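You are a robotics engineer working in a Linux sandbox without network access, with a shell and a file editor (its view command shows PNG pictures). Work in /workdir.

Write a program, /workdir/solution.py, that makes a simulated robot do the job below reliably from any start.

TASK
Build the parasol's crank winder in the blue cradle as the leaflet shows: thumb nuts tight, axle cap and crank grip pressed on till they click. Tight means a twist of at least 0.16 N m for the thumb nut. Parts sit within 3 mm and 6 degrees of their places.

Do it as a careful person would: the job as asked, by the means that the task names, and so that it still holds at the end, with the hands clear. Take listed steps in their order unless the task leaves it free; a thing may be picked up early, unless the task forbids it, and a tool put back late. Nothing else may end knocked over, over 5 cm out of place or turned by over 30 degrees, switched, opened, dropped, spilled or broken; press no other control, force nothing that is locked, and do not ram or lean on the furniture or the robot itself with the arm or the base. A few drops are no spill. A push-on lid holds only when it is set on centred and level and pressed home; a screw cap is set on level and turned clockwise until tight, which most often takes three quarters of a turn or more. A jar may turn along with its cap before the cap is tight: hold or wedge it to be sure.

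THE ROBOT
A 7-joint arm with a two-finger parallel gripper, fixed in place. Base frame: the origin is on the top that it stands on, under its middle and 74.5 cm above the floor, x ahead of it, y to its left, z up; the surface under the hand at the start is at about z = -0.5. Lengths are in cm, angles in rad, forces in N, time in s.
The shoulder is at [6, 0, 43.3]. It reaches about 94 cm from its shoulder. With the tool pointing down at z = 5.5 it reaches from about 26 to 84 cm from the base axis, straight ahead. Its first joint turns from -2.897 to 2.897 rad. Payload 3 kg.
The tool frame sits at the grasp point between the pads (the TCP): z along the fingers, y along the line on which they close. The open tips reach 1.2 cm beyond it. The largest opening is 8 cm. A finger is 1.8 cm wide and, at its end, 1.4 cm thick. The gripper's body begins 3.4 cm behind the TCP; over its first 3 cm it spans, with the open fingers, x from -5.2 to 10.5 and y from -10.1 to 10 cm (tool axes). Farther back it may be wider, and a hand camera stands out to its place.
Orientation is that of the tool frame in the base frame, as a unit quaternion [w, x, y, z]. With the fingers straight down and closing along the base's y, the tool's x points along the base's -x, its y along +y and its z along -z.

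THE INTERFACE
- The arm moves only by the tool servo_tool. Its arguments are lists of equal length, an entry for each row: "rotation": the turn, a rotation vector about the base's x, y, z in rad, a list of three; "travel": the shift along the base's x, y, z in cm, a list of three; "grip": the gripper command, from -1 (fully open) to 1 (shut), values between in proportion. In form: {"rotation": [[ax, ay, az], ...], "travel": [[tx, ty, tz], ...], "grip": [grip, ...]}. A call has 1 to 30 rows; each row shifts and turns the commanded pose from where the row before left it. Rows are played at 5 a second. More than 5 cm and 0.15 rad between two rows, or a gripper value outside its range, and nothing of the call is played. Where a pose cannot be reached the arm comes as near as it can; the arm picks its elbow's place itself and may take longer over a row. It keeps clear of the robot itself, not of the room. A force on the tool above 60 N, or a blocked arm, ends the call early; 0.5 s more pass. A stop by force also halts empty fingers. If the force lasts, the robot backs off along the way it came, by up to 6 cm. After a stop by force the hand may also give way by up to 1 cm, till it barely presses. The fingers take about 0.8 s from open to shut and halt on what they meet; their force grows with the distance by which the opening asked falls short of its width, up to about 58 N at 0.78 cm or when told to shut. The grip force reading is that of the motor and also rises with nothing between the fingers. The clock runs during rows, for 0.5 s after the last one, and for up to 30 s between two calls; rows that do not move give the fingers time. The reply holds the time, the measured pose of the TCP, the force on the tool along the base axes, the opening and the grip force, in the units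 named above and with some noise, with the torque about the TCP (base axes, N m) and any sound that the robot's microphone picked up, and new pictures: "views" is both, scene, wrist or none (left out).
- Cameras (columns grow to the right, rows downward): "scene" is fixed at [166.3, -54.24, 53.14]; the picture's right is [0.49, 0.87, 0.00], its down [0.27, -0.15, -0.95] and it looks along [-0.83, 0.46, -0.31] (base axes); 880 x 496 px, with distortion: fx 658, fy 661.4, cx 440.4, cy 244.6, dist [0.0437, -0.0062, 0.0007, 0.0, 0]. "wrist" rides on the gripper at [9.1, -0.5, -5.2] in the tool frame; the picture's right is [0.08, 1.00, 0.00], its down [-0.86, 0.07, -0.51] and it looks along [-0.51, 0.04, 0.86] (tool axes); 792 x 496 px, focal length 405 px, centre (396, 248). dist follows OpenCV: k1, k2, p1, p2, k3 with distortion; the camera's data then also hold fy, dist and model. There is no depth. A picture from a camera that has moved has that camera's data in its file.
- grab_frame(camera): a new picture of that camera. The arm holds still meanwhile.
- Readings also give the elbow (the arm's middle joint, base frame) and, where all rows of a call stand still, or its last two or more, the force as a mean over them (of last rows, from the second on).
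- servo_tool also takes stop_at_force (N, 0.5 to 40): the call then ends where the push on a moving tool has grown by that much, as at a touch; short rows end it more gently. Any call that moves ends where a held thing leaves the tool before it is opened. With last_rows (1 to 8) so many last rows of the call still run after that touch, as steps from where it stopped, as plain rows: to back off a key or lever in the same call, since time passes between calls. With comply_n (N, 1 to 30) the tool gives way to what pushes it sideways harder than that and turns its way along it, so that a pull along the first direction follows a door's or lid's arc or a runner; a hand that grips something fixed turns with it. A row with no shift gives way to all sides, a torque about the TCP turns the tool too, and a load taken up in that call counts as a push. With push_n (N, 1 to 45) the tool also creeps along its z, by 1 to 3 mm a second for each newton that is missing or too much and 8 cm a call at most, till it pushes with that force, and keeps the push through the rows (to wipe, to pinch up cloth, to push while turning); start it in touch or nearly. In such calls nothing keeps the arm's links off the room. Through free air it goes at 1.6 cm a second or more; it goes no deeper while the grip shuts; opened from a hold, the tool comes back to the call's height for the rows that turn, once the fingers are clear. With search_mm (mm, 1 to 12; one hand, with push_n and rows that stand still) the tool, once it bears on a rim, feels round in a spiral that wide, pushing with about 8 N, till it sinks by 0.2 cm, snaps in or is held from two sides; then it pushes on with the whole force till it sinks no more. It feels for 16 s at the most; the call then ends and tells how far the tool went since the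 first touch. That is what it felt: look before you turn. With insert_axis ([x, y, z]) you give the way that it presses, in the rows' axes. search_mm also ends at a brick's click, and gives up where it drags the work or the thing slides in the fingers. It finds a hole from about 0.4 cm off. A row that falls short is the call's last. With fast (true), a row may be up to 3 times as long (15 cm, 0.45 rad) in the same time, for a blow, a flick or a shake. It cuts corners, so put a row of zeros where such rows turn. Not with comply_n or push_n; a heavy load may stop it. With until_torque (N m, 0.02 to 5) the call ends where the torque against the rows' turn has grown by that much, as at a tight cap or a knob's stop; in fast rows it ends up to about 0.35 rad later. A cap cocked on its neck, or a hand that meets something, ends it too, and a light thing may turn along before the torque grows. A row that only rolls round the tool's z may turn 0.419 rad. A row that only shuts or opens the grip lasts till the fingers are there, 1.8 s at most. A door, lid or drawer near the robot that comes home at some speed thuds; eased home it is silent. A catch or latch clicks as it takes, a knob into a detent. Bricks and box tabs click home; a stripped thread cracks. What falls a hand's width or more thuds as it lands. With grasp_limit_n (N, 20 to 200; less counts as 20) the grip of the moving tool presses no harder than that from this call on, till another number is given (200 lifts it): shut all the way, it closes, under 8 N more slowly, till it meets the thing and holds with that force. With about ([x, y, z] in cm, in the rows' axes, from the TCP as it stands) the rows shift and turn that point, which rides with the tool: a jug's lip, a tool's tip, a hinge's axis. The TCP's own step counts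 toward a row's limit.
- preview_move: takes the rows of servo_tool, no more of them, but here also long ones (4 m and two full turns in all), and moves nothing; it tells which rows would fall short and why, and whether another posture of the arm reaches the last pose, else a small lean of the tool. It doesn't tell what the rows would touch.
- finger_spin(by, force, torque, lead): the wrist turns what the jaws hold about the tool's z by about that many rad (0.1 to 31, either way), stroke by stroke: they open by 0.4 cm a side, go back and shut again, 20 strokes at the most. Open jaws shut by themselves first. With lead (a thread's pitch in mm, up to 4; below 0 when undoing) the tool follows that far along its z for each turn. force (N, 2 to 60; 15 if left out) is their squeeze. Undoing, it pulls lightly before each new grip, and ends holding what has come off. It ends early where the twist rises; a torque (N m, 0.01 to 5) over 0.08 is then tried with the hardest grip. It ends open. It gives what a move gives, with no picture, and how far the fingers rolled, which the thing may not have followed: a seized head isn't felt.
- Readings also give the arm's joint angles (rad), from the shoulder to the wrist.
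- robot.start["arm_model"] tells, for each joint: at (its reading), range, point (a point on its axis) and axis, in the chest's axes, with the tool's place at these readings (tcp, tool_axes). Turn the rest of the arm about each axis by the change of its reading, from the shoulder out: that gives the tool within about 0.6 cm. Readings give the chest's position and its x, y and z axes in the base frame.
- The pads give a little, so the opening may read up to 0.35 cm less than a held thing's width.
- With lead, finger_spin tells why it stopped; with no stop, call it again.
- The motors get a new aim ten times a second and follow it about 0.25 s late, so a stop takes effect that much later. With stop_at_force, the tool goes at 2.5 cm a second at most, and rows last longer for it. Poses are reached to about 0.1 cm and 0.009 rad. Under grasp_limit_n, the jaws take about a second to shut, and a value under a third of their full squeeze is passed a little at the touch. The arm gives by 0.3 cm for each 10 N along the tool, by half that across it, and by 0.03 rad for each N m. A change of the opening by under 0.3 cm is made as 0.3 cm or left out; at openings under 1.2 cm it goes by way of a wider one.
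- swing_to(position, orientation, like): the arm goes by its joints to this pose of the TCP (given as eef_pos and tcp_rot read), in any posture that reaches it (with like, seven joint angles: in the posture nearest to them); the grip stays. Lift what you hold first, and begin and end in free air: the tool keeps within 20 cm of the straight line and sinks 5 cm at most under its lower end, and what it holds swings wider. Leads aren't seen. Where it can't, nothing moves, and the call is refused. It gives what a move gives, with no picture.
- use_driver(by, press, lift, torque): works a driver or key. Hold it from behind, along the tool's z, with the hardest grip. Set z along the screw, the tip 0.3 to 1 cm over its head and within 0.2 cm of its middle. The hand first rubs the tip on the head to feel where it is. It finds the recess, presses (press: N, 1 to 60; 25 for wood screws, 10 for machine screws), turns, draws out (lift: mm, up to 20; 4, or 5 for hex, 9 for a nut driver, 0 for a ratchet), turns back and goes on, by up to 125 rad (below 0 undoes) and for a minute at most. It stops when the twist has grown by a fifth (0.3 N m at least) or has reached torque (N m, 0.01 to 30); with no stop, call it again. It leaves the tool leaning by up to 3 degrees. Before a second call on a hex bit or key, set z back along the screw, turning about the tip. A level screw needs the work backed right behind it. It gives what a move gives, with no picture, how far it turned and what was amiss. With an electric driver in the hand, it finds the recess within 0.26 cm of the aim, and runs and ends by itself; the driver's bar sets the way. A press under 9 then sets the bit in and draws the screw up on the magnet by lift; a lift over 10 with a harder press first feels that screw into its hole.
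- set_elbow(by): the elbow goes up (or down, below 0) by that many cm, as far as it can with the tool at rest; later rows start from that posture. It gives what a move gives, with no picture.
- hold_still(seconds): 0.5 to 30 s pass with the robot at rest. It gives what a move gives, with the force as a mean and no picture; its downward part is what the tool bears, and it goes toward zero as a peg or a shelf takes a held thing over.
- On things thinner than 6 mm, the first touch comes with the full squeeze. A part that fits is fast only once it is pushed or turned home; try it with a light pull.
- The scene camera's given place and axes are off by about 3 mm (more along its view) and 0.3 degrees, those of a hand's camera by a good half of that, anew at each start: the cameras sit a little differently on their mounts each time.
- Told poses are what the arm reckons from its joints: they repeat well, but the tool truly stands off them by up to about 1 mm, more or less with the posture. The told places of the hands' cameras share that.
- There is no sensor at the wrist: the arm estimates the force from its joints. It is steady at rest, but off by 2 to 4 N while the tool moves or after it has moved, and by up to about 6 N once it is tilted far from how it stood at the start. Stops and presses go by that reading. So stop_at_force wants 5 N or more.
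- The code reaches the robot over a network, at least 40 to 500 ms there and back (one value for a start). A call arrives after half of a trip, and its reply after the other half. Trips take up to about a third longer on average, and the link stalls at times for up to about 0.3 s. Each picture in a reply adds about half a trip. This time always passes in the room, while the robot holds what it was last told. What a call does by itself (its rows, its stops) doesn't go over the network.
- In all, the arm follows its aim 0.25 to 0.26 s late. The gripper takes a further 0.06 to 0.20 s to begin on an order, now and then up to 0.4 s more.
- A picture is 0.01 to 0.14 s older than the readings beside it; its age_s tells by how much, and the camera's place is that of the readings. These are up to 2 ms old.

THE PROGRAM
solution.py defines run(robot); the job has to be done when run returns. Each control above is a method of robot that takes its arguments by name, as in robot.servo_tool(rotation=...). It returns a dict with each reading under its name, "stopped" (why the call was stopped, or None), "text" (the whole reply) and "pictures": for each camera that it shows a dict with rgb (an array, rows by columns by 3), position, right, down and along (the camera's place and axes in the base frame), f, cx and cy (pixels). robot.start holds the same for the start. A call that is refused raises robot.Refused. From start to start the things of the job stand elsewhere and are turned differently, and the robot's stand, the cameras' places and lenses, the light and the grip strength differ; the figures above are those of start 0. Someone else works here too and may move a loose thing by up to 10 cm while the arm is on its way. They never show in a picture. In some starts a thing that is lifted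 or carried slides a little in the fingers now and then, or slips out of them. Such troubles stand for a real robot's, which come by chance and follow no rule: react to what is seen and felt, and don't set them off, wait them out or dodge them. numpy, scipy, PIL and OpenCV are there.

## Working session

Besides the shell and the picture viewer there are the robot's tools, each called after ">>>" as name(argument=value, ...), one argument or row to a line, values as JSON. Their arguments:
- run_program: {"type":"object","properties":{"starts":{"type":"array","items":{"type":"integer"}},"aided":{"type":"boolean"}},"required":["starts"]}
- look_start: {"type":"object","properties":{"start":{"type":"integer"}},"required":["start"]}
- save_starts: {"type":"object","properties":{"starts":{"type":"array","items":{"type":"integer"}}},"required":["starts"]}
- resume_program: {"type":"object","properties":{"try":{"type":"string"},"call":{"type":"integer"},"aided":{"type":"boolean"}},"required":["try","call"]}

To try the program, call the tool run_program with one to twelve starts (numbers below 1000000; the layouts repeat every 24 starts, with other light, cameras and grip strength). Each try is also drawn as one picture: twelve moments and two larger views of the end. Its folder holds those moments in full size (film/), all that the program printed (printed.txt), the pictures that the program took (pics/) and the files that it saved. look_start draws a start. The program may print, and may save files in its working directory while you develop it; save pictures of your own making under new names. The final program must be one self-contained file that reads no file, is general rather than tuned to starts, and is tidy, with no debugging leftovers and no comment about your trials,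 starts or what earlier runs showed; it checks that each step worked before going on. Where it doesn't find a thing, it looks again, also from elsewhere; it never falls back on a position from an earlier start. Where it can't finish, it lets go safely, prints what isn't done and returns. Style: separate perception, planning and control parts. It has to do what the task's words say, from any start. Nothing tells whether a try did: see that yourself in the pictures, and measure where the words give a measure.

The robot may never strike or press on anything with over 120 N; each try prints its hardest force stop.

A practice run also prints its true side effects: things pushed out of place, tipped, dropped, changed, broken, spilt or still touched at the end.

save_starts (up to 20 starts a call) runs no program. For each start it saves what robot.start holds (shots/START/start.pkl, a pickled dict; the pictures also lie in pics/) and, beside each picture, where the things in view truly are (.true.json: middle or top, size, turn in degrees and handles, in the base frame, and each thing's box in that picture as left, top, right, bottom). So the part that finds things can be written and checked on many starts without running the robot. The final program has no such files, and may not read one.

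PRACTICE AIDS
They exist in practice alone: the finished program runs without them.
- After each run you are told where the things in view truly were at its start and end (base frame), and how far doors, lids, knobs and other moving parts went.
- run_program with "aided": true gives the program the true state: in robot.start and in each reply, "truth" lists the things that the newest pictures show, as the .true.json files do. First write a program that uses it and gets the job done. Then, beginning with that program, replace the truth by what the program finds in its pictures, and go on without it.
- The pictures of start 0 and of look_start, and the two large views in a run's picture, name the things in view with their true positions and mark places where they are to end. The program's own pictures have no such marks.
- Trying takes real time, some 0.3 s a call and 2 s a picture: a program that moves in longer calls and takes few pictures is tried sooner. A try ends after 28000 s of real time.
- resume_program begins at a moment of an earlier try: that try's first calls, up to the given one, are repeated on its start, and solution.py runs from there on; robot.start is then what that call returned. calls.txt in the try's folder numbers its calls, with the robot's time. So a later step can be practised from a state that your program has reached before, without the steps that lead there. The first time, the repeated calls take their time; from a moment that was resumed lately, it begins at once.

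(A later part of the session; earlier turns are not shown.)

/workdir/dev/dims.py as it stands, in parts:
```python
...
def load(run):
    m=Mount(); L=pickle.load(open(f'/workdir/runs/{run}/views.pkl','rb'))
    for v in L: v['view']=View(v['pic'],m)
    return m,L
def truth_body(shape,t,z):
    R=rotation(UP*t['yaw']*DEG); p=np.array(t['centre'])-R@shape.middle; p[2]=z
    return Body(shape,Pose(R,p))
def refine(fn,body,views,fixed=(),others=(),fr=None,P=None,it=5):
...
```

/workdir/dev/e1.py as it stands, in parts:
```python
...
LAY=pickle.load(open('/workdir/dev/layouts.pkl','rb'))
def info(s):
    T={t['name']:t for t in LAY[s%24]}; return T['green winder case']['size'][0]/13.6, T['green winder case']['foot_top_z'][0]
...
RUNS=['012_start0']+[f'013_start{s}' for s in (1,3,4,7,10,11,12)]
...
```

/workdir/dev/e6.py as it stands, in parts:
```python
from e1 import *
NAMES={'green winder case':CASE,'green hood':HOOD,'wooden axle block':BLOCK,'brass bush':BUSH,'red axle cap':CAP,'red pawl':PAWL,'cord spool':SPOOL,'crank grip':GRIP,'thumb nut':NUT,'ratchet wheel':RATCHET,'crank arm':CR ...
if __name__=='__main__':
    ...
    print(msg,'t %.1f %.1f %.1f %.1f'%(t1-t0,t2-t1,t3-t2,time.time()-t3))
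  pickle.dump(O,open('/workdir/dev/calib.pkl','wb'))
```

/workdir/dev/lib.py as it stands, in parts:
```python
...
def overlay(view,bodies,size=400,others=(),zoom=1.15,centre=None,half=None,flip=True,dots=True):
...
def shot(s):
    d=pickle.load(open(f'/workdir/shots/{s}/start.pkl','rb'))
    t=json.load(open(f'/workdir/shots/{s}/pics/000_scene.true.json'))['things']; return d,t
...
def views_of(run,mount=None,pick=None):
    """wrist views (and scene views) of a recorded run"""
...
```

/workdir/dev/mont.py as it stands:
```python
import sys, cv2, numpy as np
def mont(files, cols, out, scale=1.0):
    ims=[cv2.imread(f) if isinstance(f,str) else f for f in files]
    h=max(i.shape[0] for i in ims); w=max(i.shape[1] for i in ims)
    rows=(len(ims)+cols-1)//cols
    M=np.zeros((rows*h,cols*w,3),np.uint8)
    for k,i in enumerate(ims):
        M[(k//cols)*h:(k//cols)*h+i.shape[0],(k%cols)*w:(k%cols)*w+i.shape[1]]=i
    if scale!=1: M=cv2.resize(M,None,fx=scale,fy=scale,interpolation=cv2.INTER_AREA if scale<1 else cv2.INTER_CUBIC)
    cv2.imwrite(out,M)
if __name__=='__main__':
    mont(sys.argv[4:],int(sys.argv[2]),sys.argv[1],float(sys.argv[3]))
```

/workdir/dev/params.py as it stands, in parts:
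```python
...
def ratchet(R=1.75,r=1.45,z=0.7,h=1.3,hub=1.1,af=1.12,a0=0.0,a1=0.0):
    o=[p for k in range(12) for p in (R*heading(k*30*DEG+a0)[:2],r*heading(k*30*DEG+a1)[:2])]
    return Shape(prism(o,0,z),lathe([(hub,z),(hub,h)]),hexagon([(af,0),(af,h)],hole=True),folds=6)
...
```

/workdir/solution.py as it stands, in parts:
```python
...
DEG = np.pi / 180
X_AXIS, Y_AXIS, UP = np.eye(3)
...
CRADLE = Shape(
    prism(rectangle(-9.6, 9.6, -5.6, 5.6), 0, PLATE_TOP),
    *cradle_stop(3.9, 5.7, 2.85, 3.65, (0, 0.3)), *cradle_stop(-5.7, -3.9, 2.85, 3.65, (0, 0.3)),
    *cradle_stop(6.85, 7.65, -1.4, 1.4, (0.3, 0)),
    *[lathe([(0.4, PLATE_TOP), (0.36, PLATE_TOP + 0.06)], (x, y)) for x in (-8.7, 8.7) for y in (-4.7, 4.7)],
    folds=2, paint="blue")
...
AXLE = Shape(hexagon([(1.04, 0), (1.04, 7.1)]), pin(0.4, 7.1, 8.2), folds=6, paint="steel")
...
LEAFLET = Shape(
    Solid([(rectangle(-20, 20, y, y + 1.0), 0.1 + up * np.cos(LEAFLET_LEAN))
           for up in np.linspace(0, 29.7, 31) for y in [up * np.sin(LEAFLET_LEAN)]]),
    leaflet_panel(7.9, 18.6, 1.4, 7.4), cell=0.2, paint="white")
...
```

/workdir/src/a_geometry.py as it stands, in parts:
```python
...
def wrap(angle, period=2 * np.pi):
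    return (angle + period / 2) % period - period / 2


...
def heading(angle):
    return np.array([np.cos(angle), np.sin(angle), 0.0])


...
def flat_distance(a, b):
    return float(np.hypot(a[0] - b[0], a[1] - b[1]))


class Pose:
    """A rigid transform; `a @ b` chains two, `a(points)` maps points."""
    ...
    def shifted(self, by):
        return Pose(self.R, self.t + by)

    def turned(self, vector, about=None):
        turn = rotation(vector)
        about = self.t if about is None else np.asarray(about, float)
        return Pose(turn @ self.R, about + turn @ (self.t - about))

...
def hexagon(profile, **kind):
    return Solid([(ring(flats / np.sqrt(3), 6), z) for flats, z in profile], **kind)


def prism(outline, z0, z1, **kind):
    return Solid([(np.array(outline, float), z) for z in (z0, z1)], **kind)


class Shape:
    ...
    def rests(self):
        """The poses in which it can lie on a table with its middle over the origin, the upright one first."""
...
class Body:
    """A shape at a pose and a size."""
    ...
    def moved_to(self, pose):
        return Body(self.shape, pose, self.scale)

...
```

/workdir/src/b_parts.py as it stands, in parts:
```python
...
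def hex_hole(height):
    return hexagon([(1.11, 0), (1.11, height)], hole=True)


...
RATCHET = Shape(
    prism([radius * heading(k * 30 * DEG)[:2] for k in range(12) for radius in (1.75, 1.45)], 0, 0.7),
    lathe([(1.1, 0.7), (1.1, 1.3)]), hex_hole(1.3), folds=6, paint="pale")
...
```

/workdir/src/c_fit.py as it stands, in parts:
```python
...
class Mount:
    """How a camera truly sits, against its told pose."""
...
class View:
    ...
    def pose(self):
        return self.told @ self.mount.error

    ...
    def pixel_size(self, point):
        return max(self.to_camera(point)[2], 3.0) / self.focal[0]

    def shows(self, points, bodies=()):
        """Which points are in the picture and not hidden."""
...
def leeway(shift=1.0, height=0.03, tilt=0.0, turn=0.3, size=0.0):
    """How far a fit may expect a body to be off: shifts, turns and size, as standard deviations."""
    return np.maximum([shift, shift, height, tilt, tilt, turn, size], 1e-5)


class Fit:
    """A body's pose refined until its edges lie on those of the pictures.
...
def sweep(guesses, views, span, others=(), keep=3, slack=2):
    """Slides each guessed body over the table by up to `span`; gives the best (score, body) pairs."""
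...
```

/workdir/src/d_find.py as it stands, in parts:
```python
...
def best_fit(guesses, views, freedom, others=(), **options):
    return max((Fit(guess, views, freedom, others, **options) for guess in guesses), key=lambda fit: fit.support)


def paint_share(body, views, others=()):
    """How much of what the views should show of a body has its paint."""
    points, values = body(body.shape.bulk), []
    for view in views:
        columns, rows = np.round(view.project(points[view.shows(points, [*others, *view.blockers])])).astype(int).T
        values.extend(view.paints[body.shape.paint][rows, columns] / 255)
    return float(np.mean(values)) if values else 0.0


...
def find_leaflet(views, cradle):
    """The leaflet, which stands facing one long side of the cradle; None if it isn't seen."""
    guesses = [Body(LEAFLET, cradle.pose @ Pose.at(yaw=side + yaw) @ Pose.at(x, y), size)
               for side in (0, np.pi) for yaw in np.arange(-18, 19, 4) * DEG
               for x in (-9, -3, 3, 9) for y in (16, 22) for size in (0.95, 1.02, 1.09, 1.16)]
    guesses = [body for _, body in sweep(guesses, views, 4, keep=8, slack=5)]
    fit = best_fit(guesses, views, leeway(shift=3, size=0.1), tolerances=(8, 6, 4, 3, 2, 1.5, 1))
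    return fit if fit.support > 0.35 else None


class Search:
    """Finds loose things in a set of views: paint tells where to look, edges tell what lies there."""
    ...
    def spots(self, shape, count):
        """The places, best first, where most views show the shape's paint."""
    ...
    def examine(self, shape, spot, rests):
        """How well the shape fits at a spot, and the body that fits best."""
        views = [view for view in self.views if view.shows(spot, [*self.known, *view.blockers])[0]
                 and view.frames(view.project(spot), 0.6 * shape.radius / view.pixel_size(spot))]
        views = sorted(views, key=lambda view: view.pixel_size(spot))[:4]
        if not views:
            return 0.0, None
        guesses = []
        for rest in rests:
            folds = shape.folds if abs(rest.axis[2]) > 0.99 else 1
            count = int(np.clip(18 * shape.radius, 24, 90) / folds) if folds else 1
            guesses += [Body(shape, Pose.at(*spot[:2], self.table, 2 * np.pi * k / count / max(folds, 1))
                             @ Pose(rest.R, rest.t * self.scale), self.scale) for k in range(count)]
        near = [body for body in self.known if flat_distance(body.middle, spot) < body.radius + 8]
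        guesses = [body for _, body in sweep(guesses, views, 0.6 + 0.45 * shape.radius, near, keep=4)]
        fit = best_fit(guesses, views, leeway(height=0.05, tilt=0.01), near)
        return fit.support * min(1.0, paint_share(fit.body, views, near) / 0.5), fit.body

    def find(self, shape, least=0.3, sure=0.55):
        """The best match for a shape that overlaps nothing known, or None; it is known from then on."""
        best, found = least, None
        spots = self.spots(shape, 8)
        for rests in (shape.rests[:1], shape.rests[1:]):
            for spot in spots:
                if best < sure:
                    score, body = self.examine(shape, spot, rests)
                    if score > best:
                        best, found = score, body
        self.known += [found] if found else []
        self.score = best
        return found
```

```bash
cd /workdir && cat > dev/e7.py <<'EOF'
from e6 import *
C=pickle.load(open('/workdir/dev/calib.pkl','rb'))
for run in RUNS[int(sys.argv[1])::2]:
    s=int(run.split('start')[1]); m=Mount(); e,cp,sc,lp,ls=C[run]; m.error=Pose(*e); W,S=views_of(run,m); W=W[1:]
    c=Body(CRADLE,Pose(*cp),sc); lf=Body(LEAFLET,Pose(*lp),ls); t0=time.time()
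    se=Search(W,[c,lf],c.pose.t[2],sc,c.pose.t,56); msg=run[4:]
    for n in ['green hood','green winder case','wooden axle block','brass bush','brass bush','red axle cap','red pawl','cord spool','crank grip','thumb nut','thumb nut','ratchet wheel','crank arm']:
        b=se.find(NAMES[n])
        if n=='wooden axle block' and b: se.known.append(Body(AXLE,b.pose.shifted(UP*0.4),sc))
        if b is None: msg+=f' | {n.split()[-1]} NONE'; continue
        t=min((t for t in LAY[s] if t['name']==n),key=lambda t:flat_distance(t['centre'],b.middle)); d=flat_distance(t['centre'],b.middle); f=b.shape.folds
        dy=wrap(b.pose.yaw-t['yaw']*DEG,2*np.pi/f)/DEG if f else 0
        msg+=f' | {n.split()[-1][:4]} {se.score:.2f}'+(f' BAD {d:.1f} {dy:.0f}' if d>0.25 or abs(dy)>4 else '')
    print(msg,'%.0fs'%(time.time()-t0),flush=True)
EOF
cd dev && export OMP_NUM_THREADS=1 OPENBLAS_NUM_THREADS=1; (python3 e7.py 0 & python3 e7.py 1; wait)
```

```text
start1 | hood 0.64 | case 0.64 | bloc 0.66 | bush 0.67 | bush 0.65 | cap 0.56 | pawl 0.54 | spoo 0.66 | grip 0.64 | nut 0.58 | nut 0.64 | whee 0.46 BAD 0.1 -5 | arm 0.57 21s
start0 | hood 0.65 | case 0.62 | bloc 0.66 | bush 0.62 | bush 0.58 | cap 0.60 | pawl 0.51 | spoo 0.65 | grip 0.55 | nut 0.61 | nut 0.61 | whee 0.43 | arm 0.56 22s
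start3 | hood 0.63 | case 0.57 | bloc 0.58 | bush 0.67 | bush 0.54 | cap 0.56 | pawl 0.56 | spoo 0.71 BAD 0.0 -4 | grip 0.63 | nut 0.70 | nut 0.68 | whee 0.48 | arm 0.66 16s
start4 | hood 0.61 | case 0.42 BAD 0.3 0 | bloc 0.76 | bush 0.69 | bush 0.63 | cap 0.59 | pawl 0.59 | spoo 0.66 | grip 0.60 | nut 0.61 | nut 0.62 | whee 0.44 BAD 0.0 -6 | arm 0.34 BAD 28.9 -27 42s
start7 | hood 0.63 | case 0.64 | bloc 0.67 | bush 0.71 | bush 0.68 | cap 0.62 | pawl 0.58 | spoo 0.68 | grip 0.62 | nut 0.66 | nut 0.60 | whee 0.48 | arm 0.53 28s
start11 | hood 0.68 | case 0.62 | bloc 0.73 | bush 0.61 | bush 0.61 | cap 0.51 | pawl 0.53 | spoo 0.66 BAD 0.1 9 | grip 0.65 | nut 0.68 | nut 0.67 | whee 0.45 BAD 0.1 -4 | arm 0.63 16s
start10 | hood 0.65 | case 0.64 | bloc 0.68 | bush 0.67 | bush 0.61 | cap 0.58 | pawl 0.60 | spoo 0.68 | grip 0.60 | nut 0.59 | nut 0.55 | whee 0.43 BAD 0.1 -6 | arm 0.53 32s
start12 | hood 0.69 | case 0.62 | bloc 0.56 | bush 0.65 | bush 0.68 | cap 0.63 | pawl 0.54 | spoo 0.62 | grip 0.67 | nut 0.64 | nut 0.66 | whee 0.50 BAD 0.1 -5 | arm 0.59 20s
```

```bash
cd /workdir && cat > dev/e8.py <<'EOF'
from e6 import *
out=[]
for run,sc in (('010_start3',1.0),('010_start23',None)):
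    m,L=load(run); m.error=Pose(*pickle.load(open(f'/workdir/runs/{run}/mount.pkl','rb'))); s=int(run.split('start')[1]); sc,z=info(s)
    t=[t for t in LAY[s] if t['name']=='ratchet wheel'][0]; b=truth_body(ratchet(),t,z); b.scale=sc
    V=sorted([v['view'] for v in L if v['view'].shows(b.middle)[0]],key=lambda v:v.pixel_size(b.middle))[:4]
    b=Fit(b,V,leeway(height=0.3,turn=0.001)).body
    b,P=refine(ratchet,b,V,fr=leeway(height=0.1,turn=0.001),it=7,P=dict(a0=-0.05,a1=-0.05))
    out+=[overlay(v,[b],330,zoom=0.85,dots=k!=1) for k,v in enumerate(V)]
mont(out,4,'/workdir/view/m1.png')
EOF
cd dev; python3 e8.py
```

```text
ratchet sup 0.66 [62.244 44.796 -0.495] yaw -62.0 R=1.808, r=1.512, z=0.705, h=1.306, hub=1.098, af=1.097, a0=-0.058, a1=-0.004
ratchet sup 0.62 [32.478 -5.334 -0.497] yaw -0.0 R=1.806, r=1.523, z=0.705, h=1.307, hub=1.103, af=1.081, a0=-0.049, a1=0.008
```

View /workdir/view/m1.png

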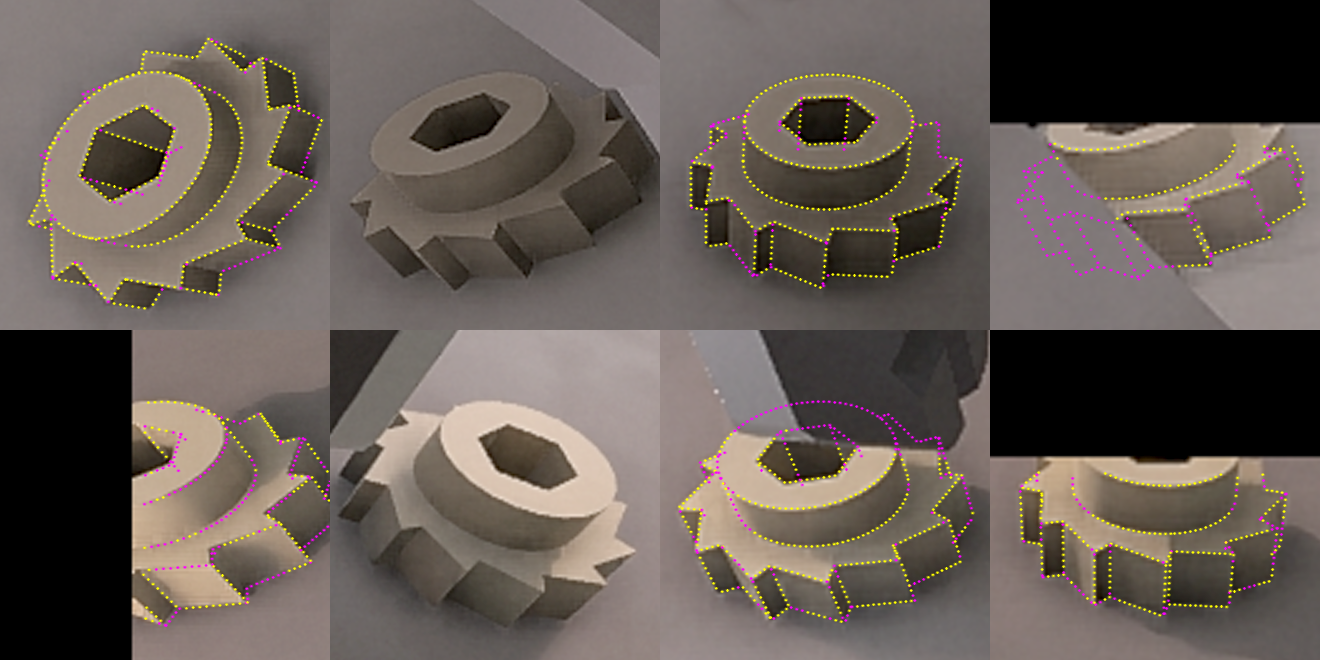

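```bash
cd /workdir && python3 - <<'EOF'
s=open('src/b_parts.py').read()
s=s.replace("prism([radius * heading(k * 30 * DEG)[:2] for k in range(12) for radius in (1.75, 1.45)], 0, 0.7),","prism([r * heading((30 * k + lead) * DEG)[:2] for k in range(12) for r, lead in ((1.805, -3), (1.515, 0))], 0, 0.7),")
s=s.replace("hexagon([(1.11, 0), (1.11, height)]","hexagon([(1.1, 0), (1.1, height)]")
open('src/b_parts.py','w').write(s)
EOF
cat > dev/e9.py <<'EOF'
from e6 import *
C=pickle.load(open('/workdir/dev/calib.pkl','rb'))
run='013_start4'
s=int(run.split('start')[1]); m=Mount(); e,cp,sc,lp,ls=C[run]; m.error=Pose(*e); W,S=views_of(run,m); W=W[1:]
c=Body(CRADLE,Pose(*cp),sc); lf=Body(LEAFLET,Pose(*lp),ls); t0=time.time()
se=Search(W,[c,lf],c.pose.t[2],sc,c.pose.t,56); out=[]
for n in ['green hood','green winder case','wooden axle block','brass bush','brass bush','red axle cap','red pawl','cord spool','crank grip','thumb nut','thumb nut','ratchet wheel','crank arm']:
    if n in('crank arm','green winder case'):
        t=[t for t in LAY[s] if t['name']==n][0]; print(t)
        for p in se.spots(NAMES[n],8):
            sc_,b=se.examine(NAMES[n],p,NAMES[n].rests[:1]); print(p,sc_)
            if b and (flat_distance(p,t['centre'])<5 or sc_>0.3):
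                V=sorted([v for v in W if v.shows(p)[0]],key=lambda v:v.pixel_size(p))[:2]; out+=[overlay(v,[b],300) for v in V]
    b=se.find(NAMES[n])
    if n=='wooden axle block' and b: se.known.append(Body(AXLE,b.pose.shifted(UP*0.4),sc))
mont(out,4,'/workdir/view/m1.png')
EOF
cd dev; python3 e9.py
```

```text
{'name': 'green winder case', 'centre': [62.9, 9.4, 2.6], 'size': [14.5, 6.0, 6.9], 'yaw': 66.0, 'tilt': 0, 'foot_top_z': [-0.9, 6.0], 'box': [346, 336, 486, 420]}
[61.426  6.38  -0.251] 0.41848020486016985
{'name': 'crank arm', 'centre': [44.2, 30.2, 0.6], 'size': [7.6, 2.8, 3.0], 'yaw': -178.0, 'tilt': 0, 'foot_top_z': [-0.9, 2.1], 'box': [510, 273, 543, 314]}
[47.176 30.13  -0.251] 0.2369189244140826
[40.926 30.13  -0.251] 0.2500771125083934
[26.926 46.63  -0.251] 0.21633520876179646
[35.176 54.38  -0.251] 0.12786679818207197
[23.426 64.38  -0.251] 0.15537201798422193
[19.426 63.88  -0.251] 0.16996395981237797
[81.176 65.63  -0.251] 0.21580046078406073
[56.426 38.88  -0.251] 0.15511119876322166
```

View /workdir/view/m1.png

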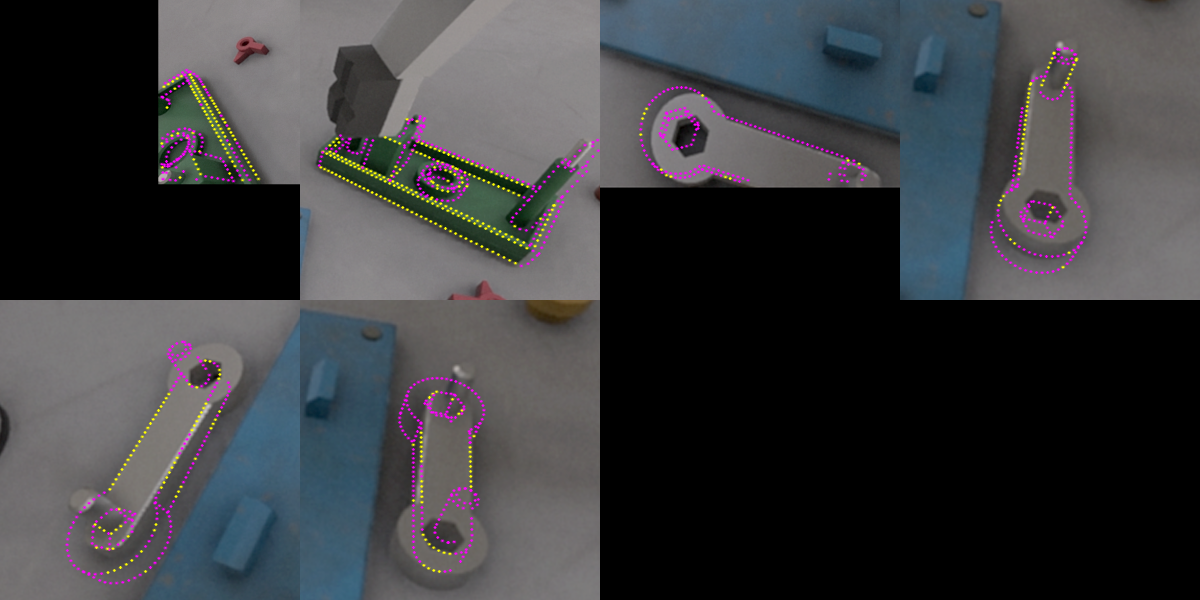

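```bash
cd /workdir && python3 - <<'EOF'
s=open('src/d_find.py').read()
s=s.replace('''def paint_share(''','''def pin_down(guesses, views, span, others=(), freedom=leeway(height=0.05, tilt=0.01)):
    """The best fit among guesses that may be off by `span` and by a few degrees."""
    if span > 1:
        guesses, span = [body for _, body in sweep(guesses, views, span, others, keep=4, slack=3)], 0.5
    shape = guesses[0].shape
    turns = np.array([-1, 0, 1]) * min(0.12 / shape.radius, 0.1)
    guesses = [body.moved_to(body.pose.turned(UP * turn, about=body.middle)) for body in guesses for turn in turns]
    return best_fit([body for _, body in sweep(guesses, views, span, others)], views, freedom, others)


def paint_share(''')
s=s.replace('''        guesses = [body for _, body in sweep(guesses, views, 0.6 + 0.45 * shape.radius, near, keep=4)]
        fit = best_fit(guesses, views, leeway(height=0.05, tilt=0.01), near)
''','''        fit = pin_down(guesses, views, 0.2 + 0.85 * shape.radius, near)
''')
s=s.replace("return fit if fit.support > 0.35 else None","return fit.body if fit.support > 0.35 else None")
s=s.replace("least=0.3, sure=0.55","least=0.36, sure=0.5")
open('src/d_find.py','w').write(s)
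EOF
cd dev && export OMP_NUM_THREADS=1 OPENBLAS_NUM_THREADS=1; (python3 e7.py 0 & python3 e7.py 1; wait); python3 -c "
from lib import *
d,_=shot(0); print(np.array(d['arm_model']['range']))"
```

```text
start1 | hood 0.64 | case 0.64 | bloc 0.66 | bush 0.68 | bush 0.65 | cap 0.56 | pawl 0.54 | spoo 0.66 | grip 0.64 | nut 0.58 | nut 0.64 | whee 0.63 | arm 0.58 10s
start0 | hood 0.65 | case 0.62 | bloc 0.66 | bush 0.62 | bush 0.58 | cap 0.61 | pawl 0.51 | spoo 0.66 | grip 0.55 | nut 0.61 | nut 0.61 | whee 0.51 | arm 0.55 11s
start3 | hood 0.63 | case 0.58 | bloc 0.58 | bush 0.67 | bush 0.54 | cap 0.55 | pawl 0.56 | spoo 0.72 | grip 0.63 | nut 0.69 | nut 0.67 | whee 0.55 | arm 0.66 9s
start4 | hood 0.61 | case 0.61 | bloc 0.76 | bush 0.69 | bush 0.64 | cap 0.58 | pawl 0.59 | spoo 0.66 BAD 0.1 -6 | grip 0.60 | nut 0.62 | nut 0.62 | whee 0.57 | arm 0.53 10s
start10 | hood 0.65 | case 0.64 | bloc 0.68 | bush 0.66 | bush 0.62 | cap 0.58 | pawl 0.60 | spoo 0.69 | grip 0.60 | nut 0.59 | nut 0.56 | whee 0.55 | arm 0.54 9s
start7 | hood 0.63 | case 0.64 | bloc 0.67 | bush 0.71 | bush 0.68 | cap 0.63 | pawl 0.58 | spoo 0.68 | grip 0.62 | nut 0.66 | nut 0.61 | whee 0.62 | arm 0.53 10s
start12 | hood 0.70 | case 0.63 | bloc 0.56 | bush 0.65 | bush 0.68 | cap 0.63 | pawl 0.55 | spoo 0.61 | grip 0.67 | nut 0.64 | nut 0.67 | whee 0.68 | arm 0.70 BAD 104.3 73 9s
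start11 | hood 0.66 | case 0.62 | bloc 0.73 | bush 0.62 | bush 0.61 | cap 0.52 | pawl 0.53 | spoo 0.67 | grip 0.65 | nut 0.67 | nut 0.69 | whee 0.51 | arm 0.63 9s
[[-2.862  2.862]
 [-1.728  1.728]
 [-2.862  2.862]
 [ 0.105  3.037]
 [-2.862  2.862]
 [-0.576  3.124]
 [-3.648  2.077]]
```

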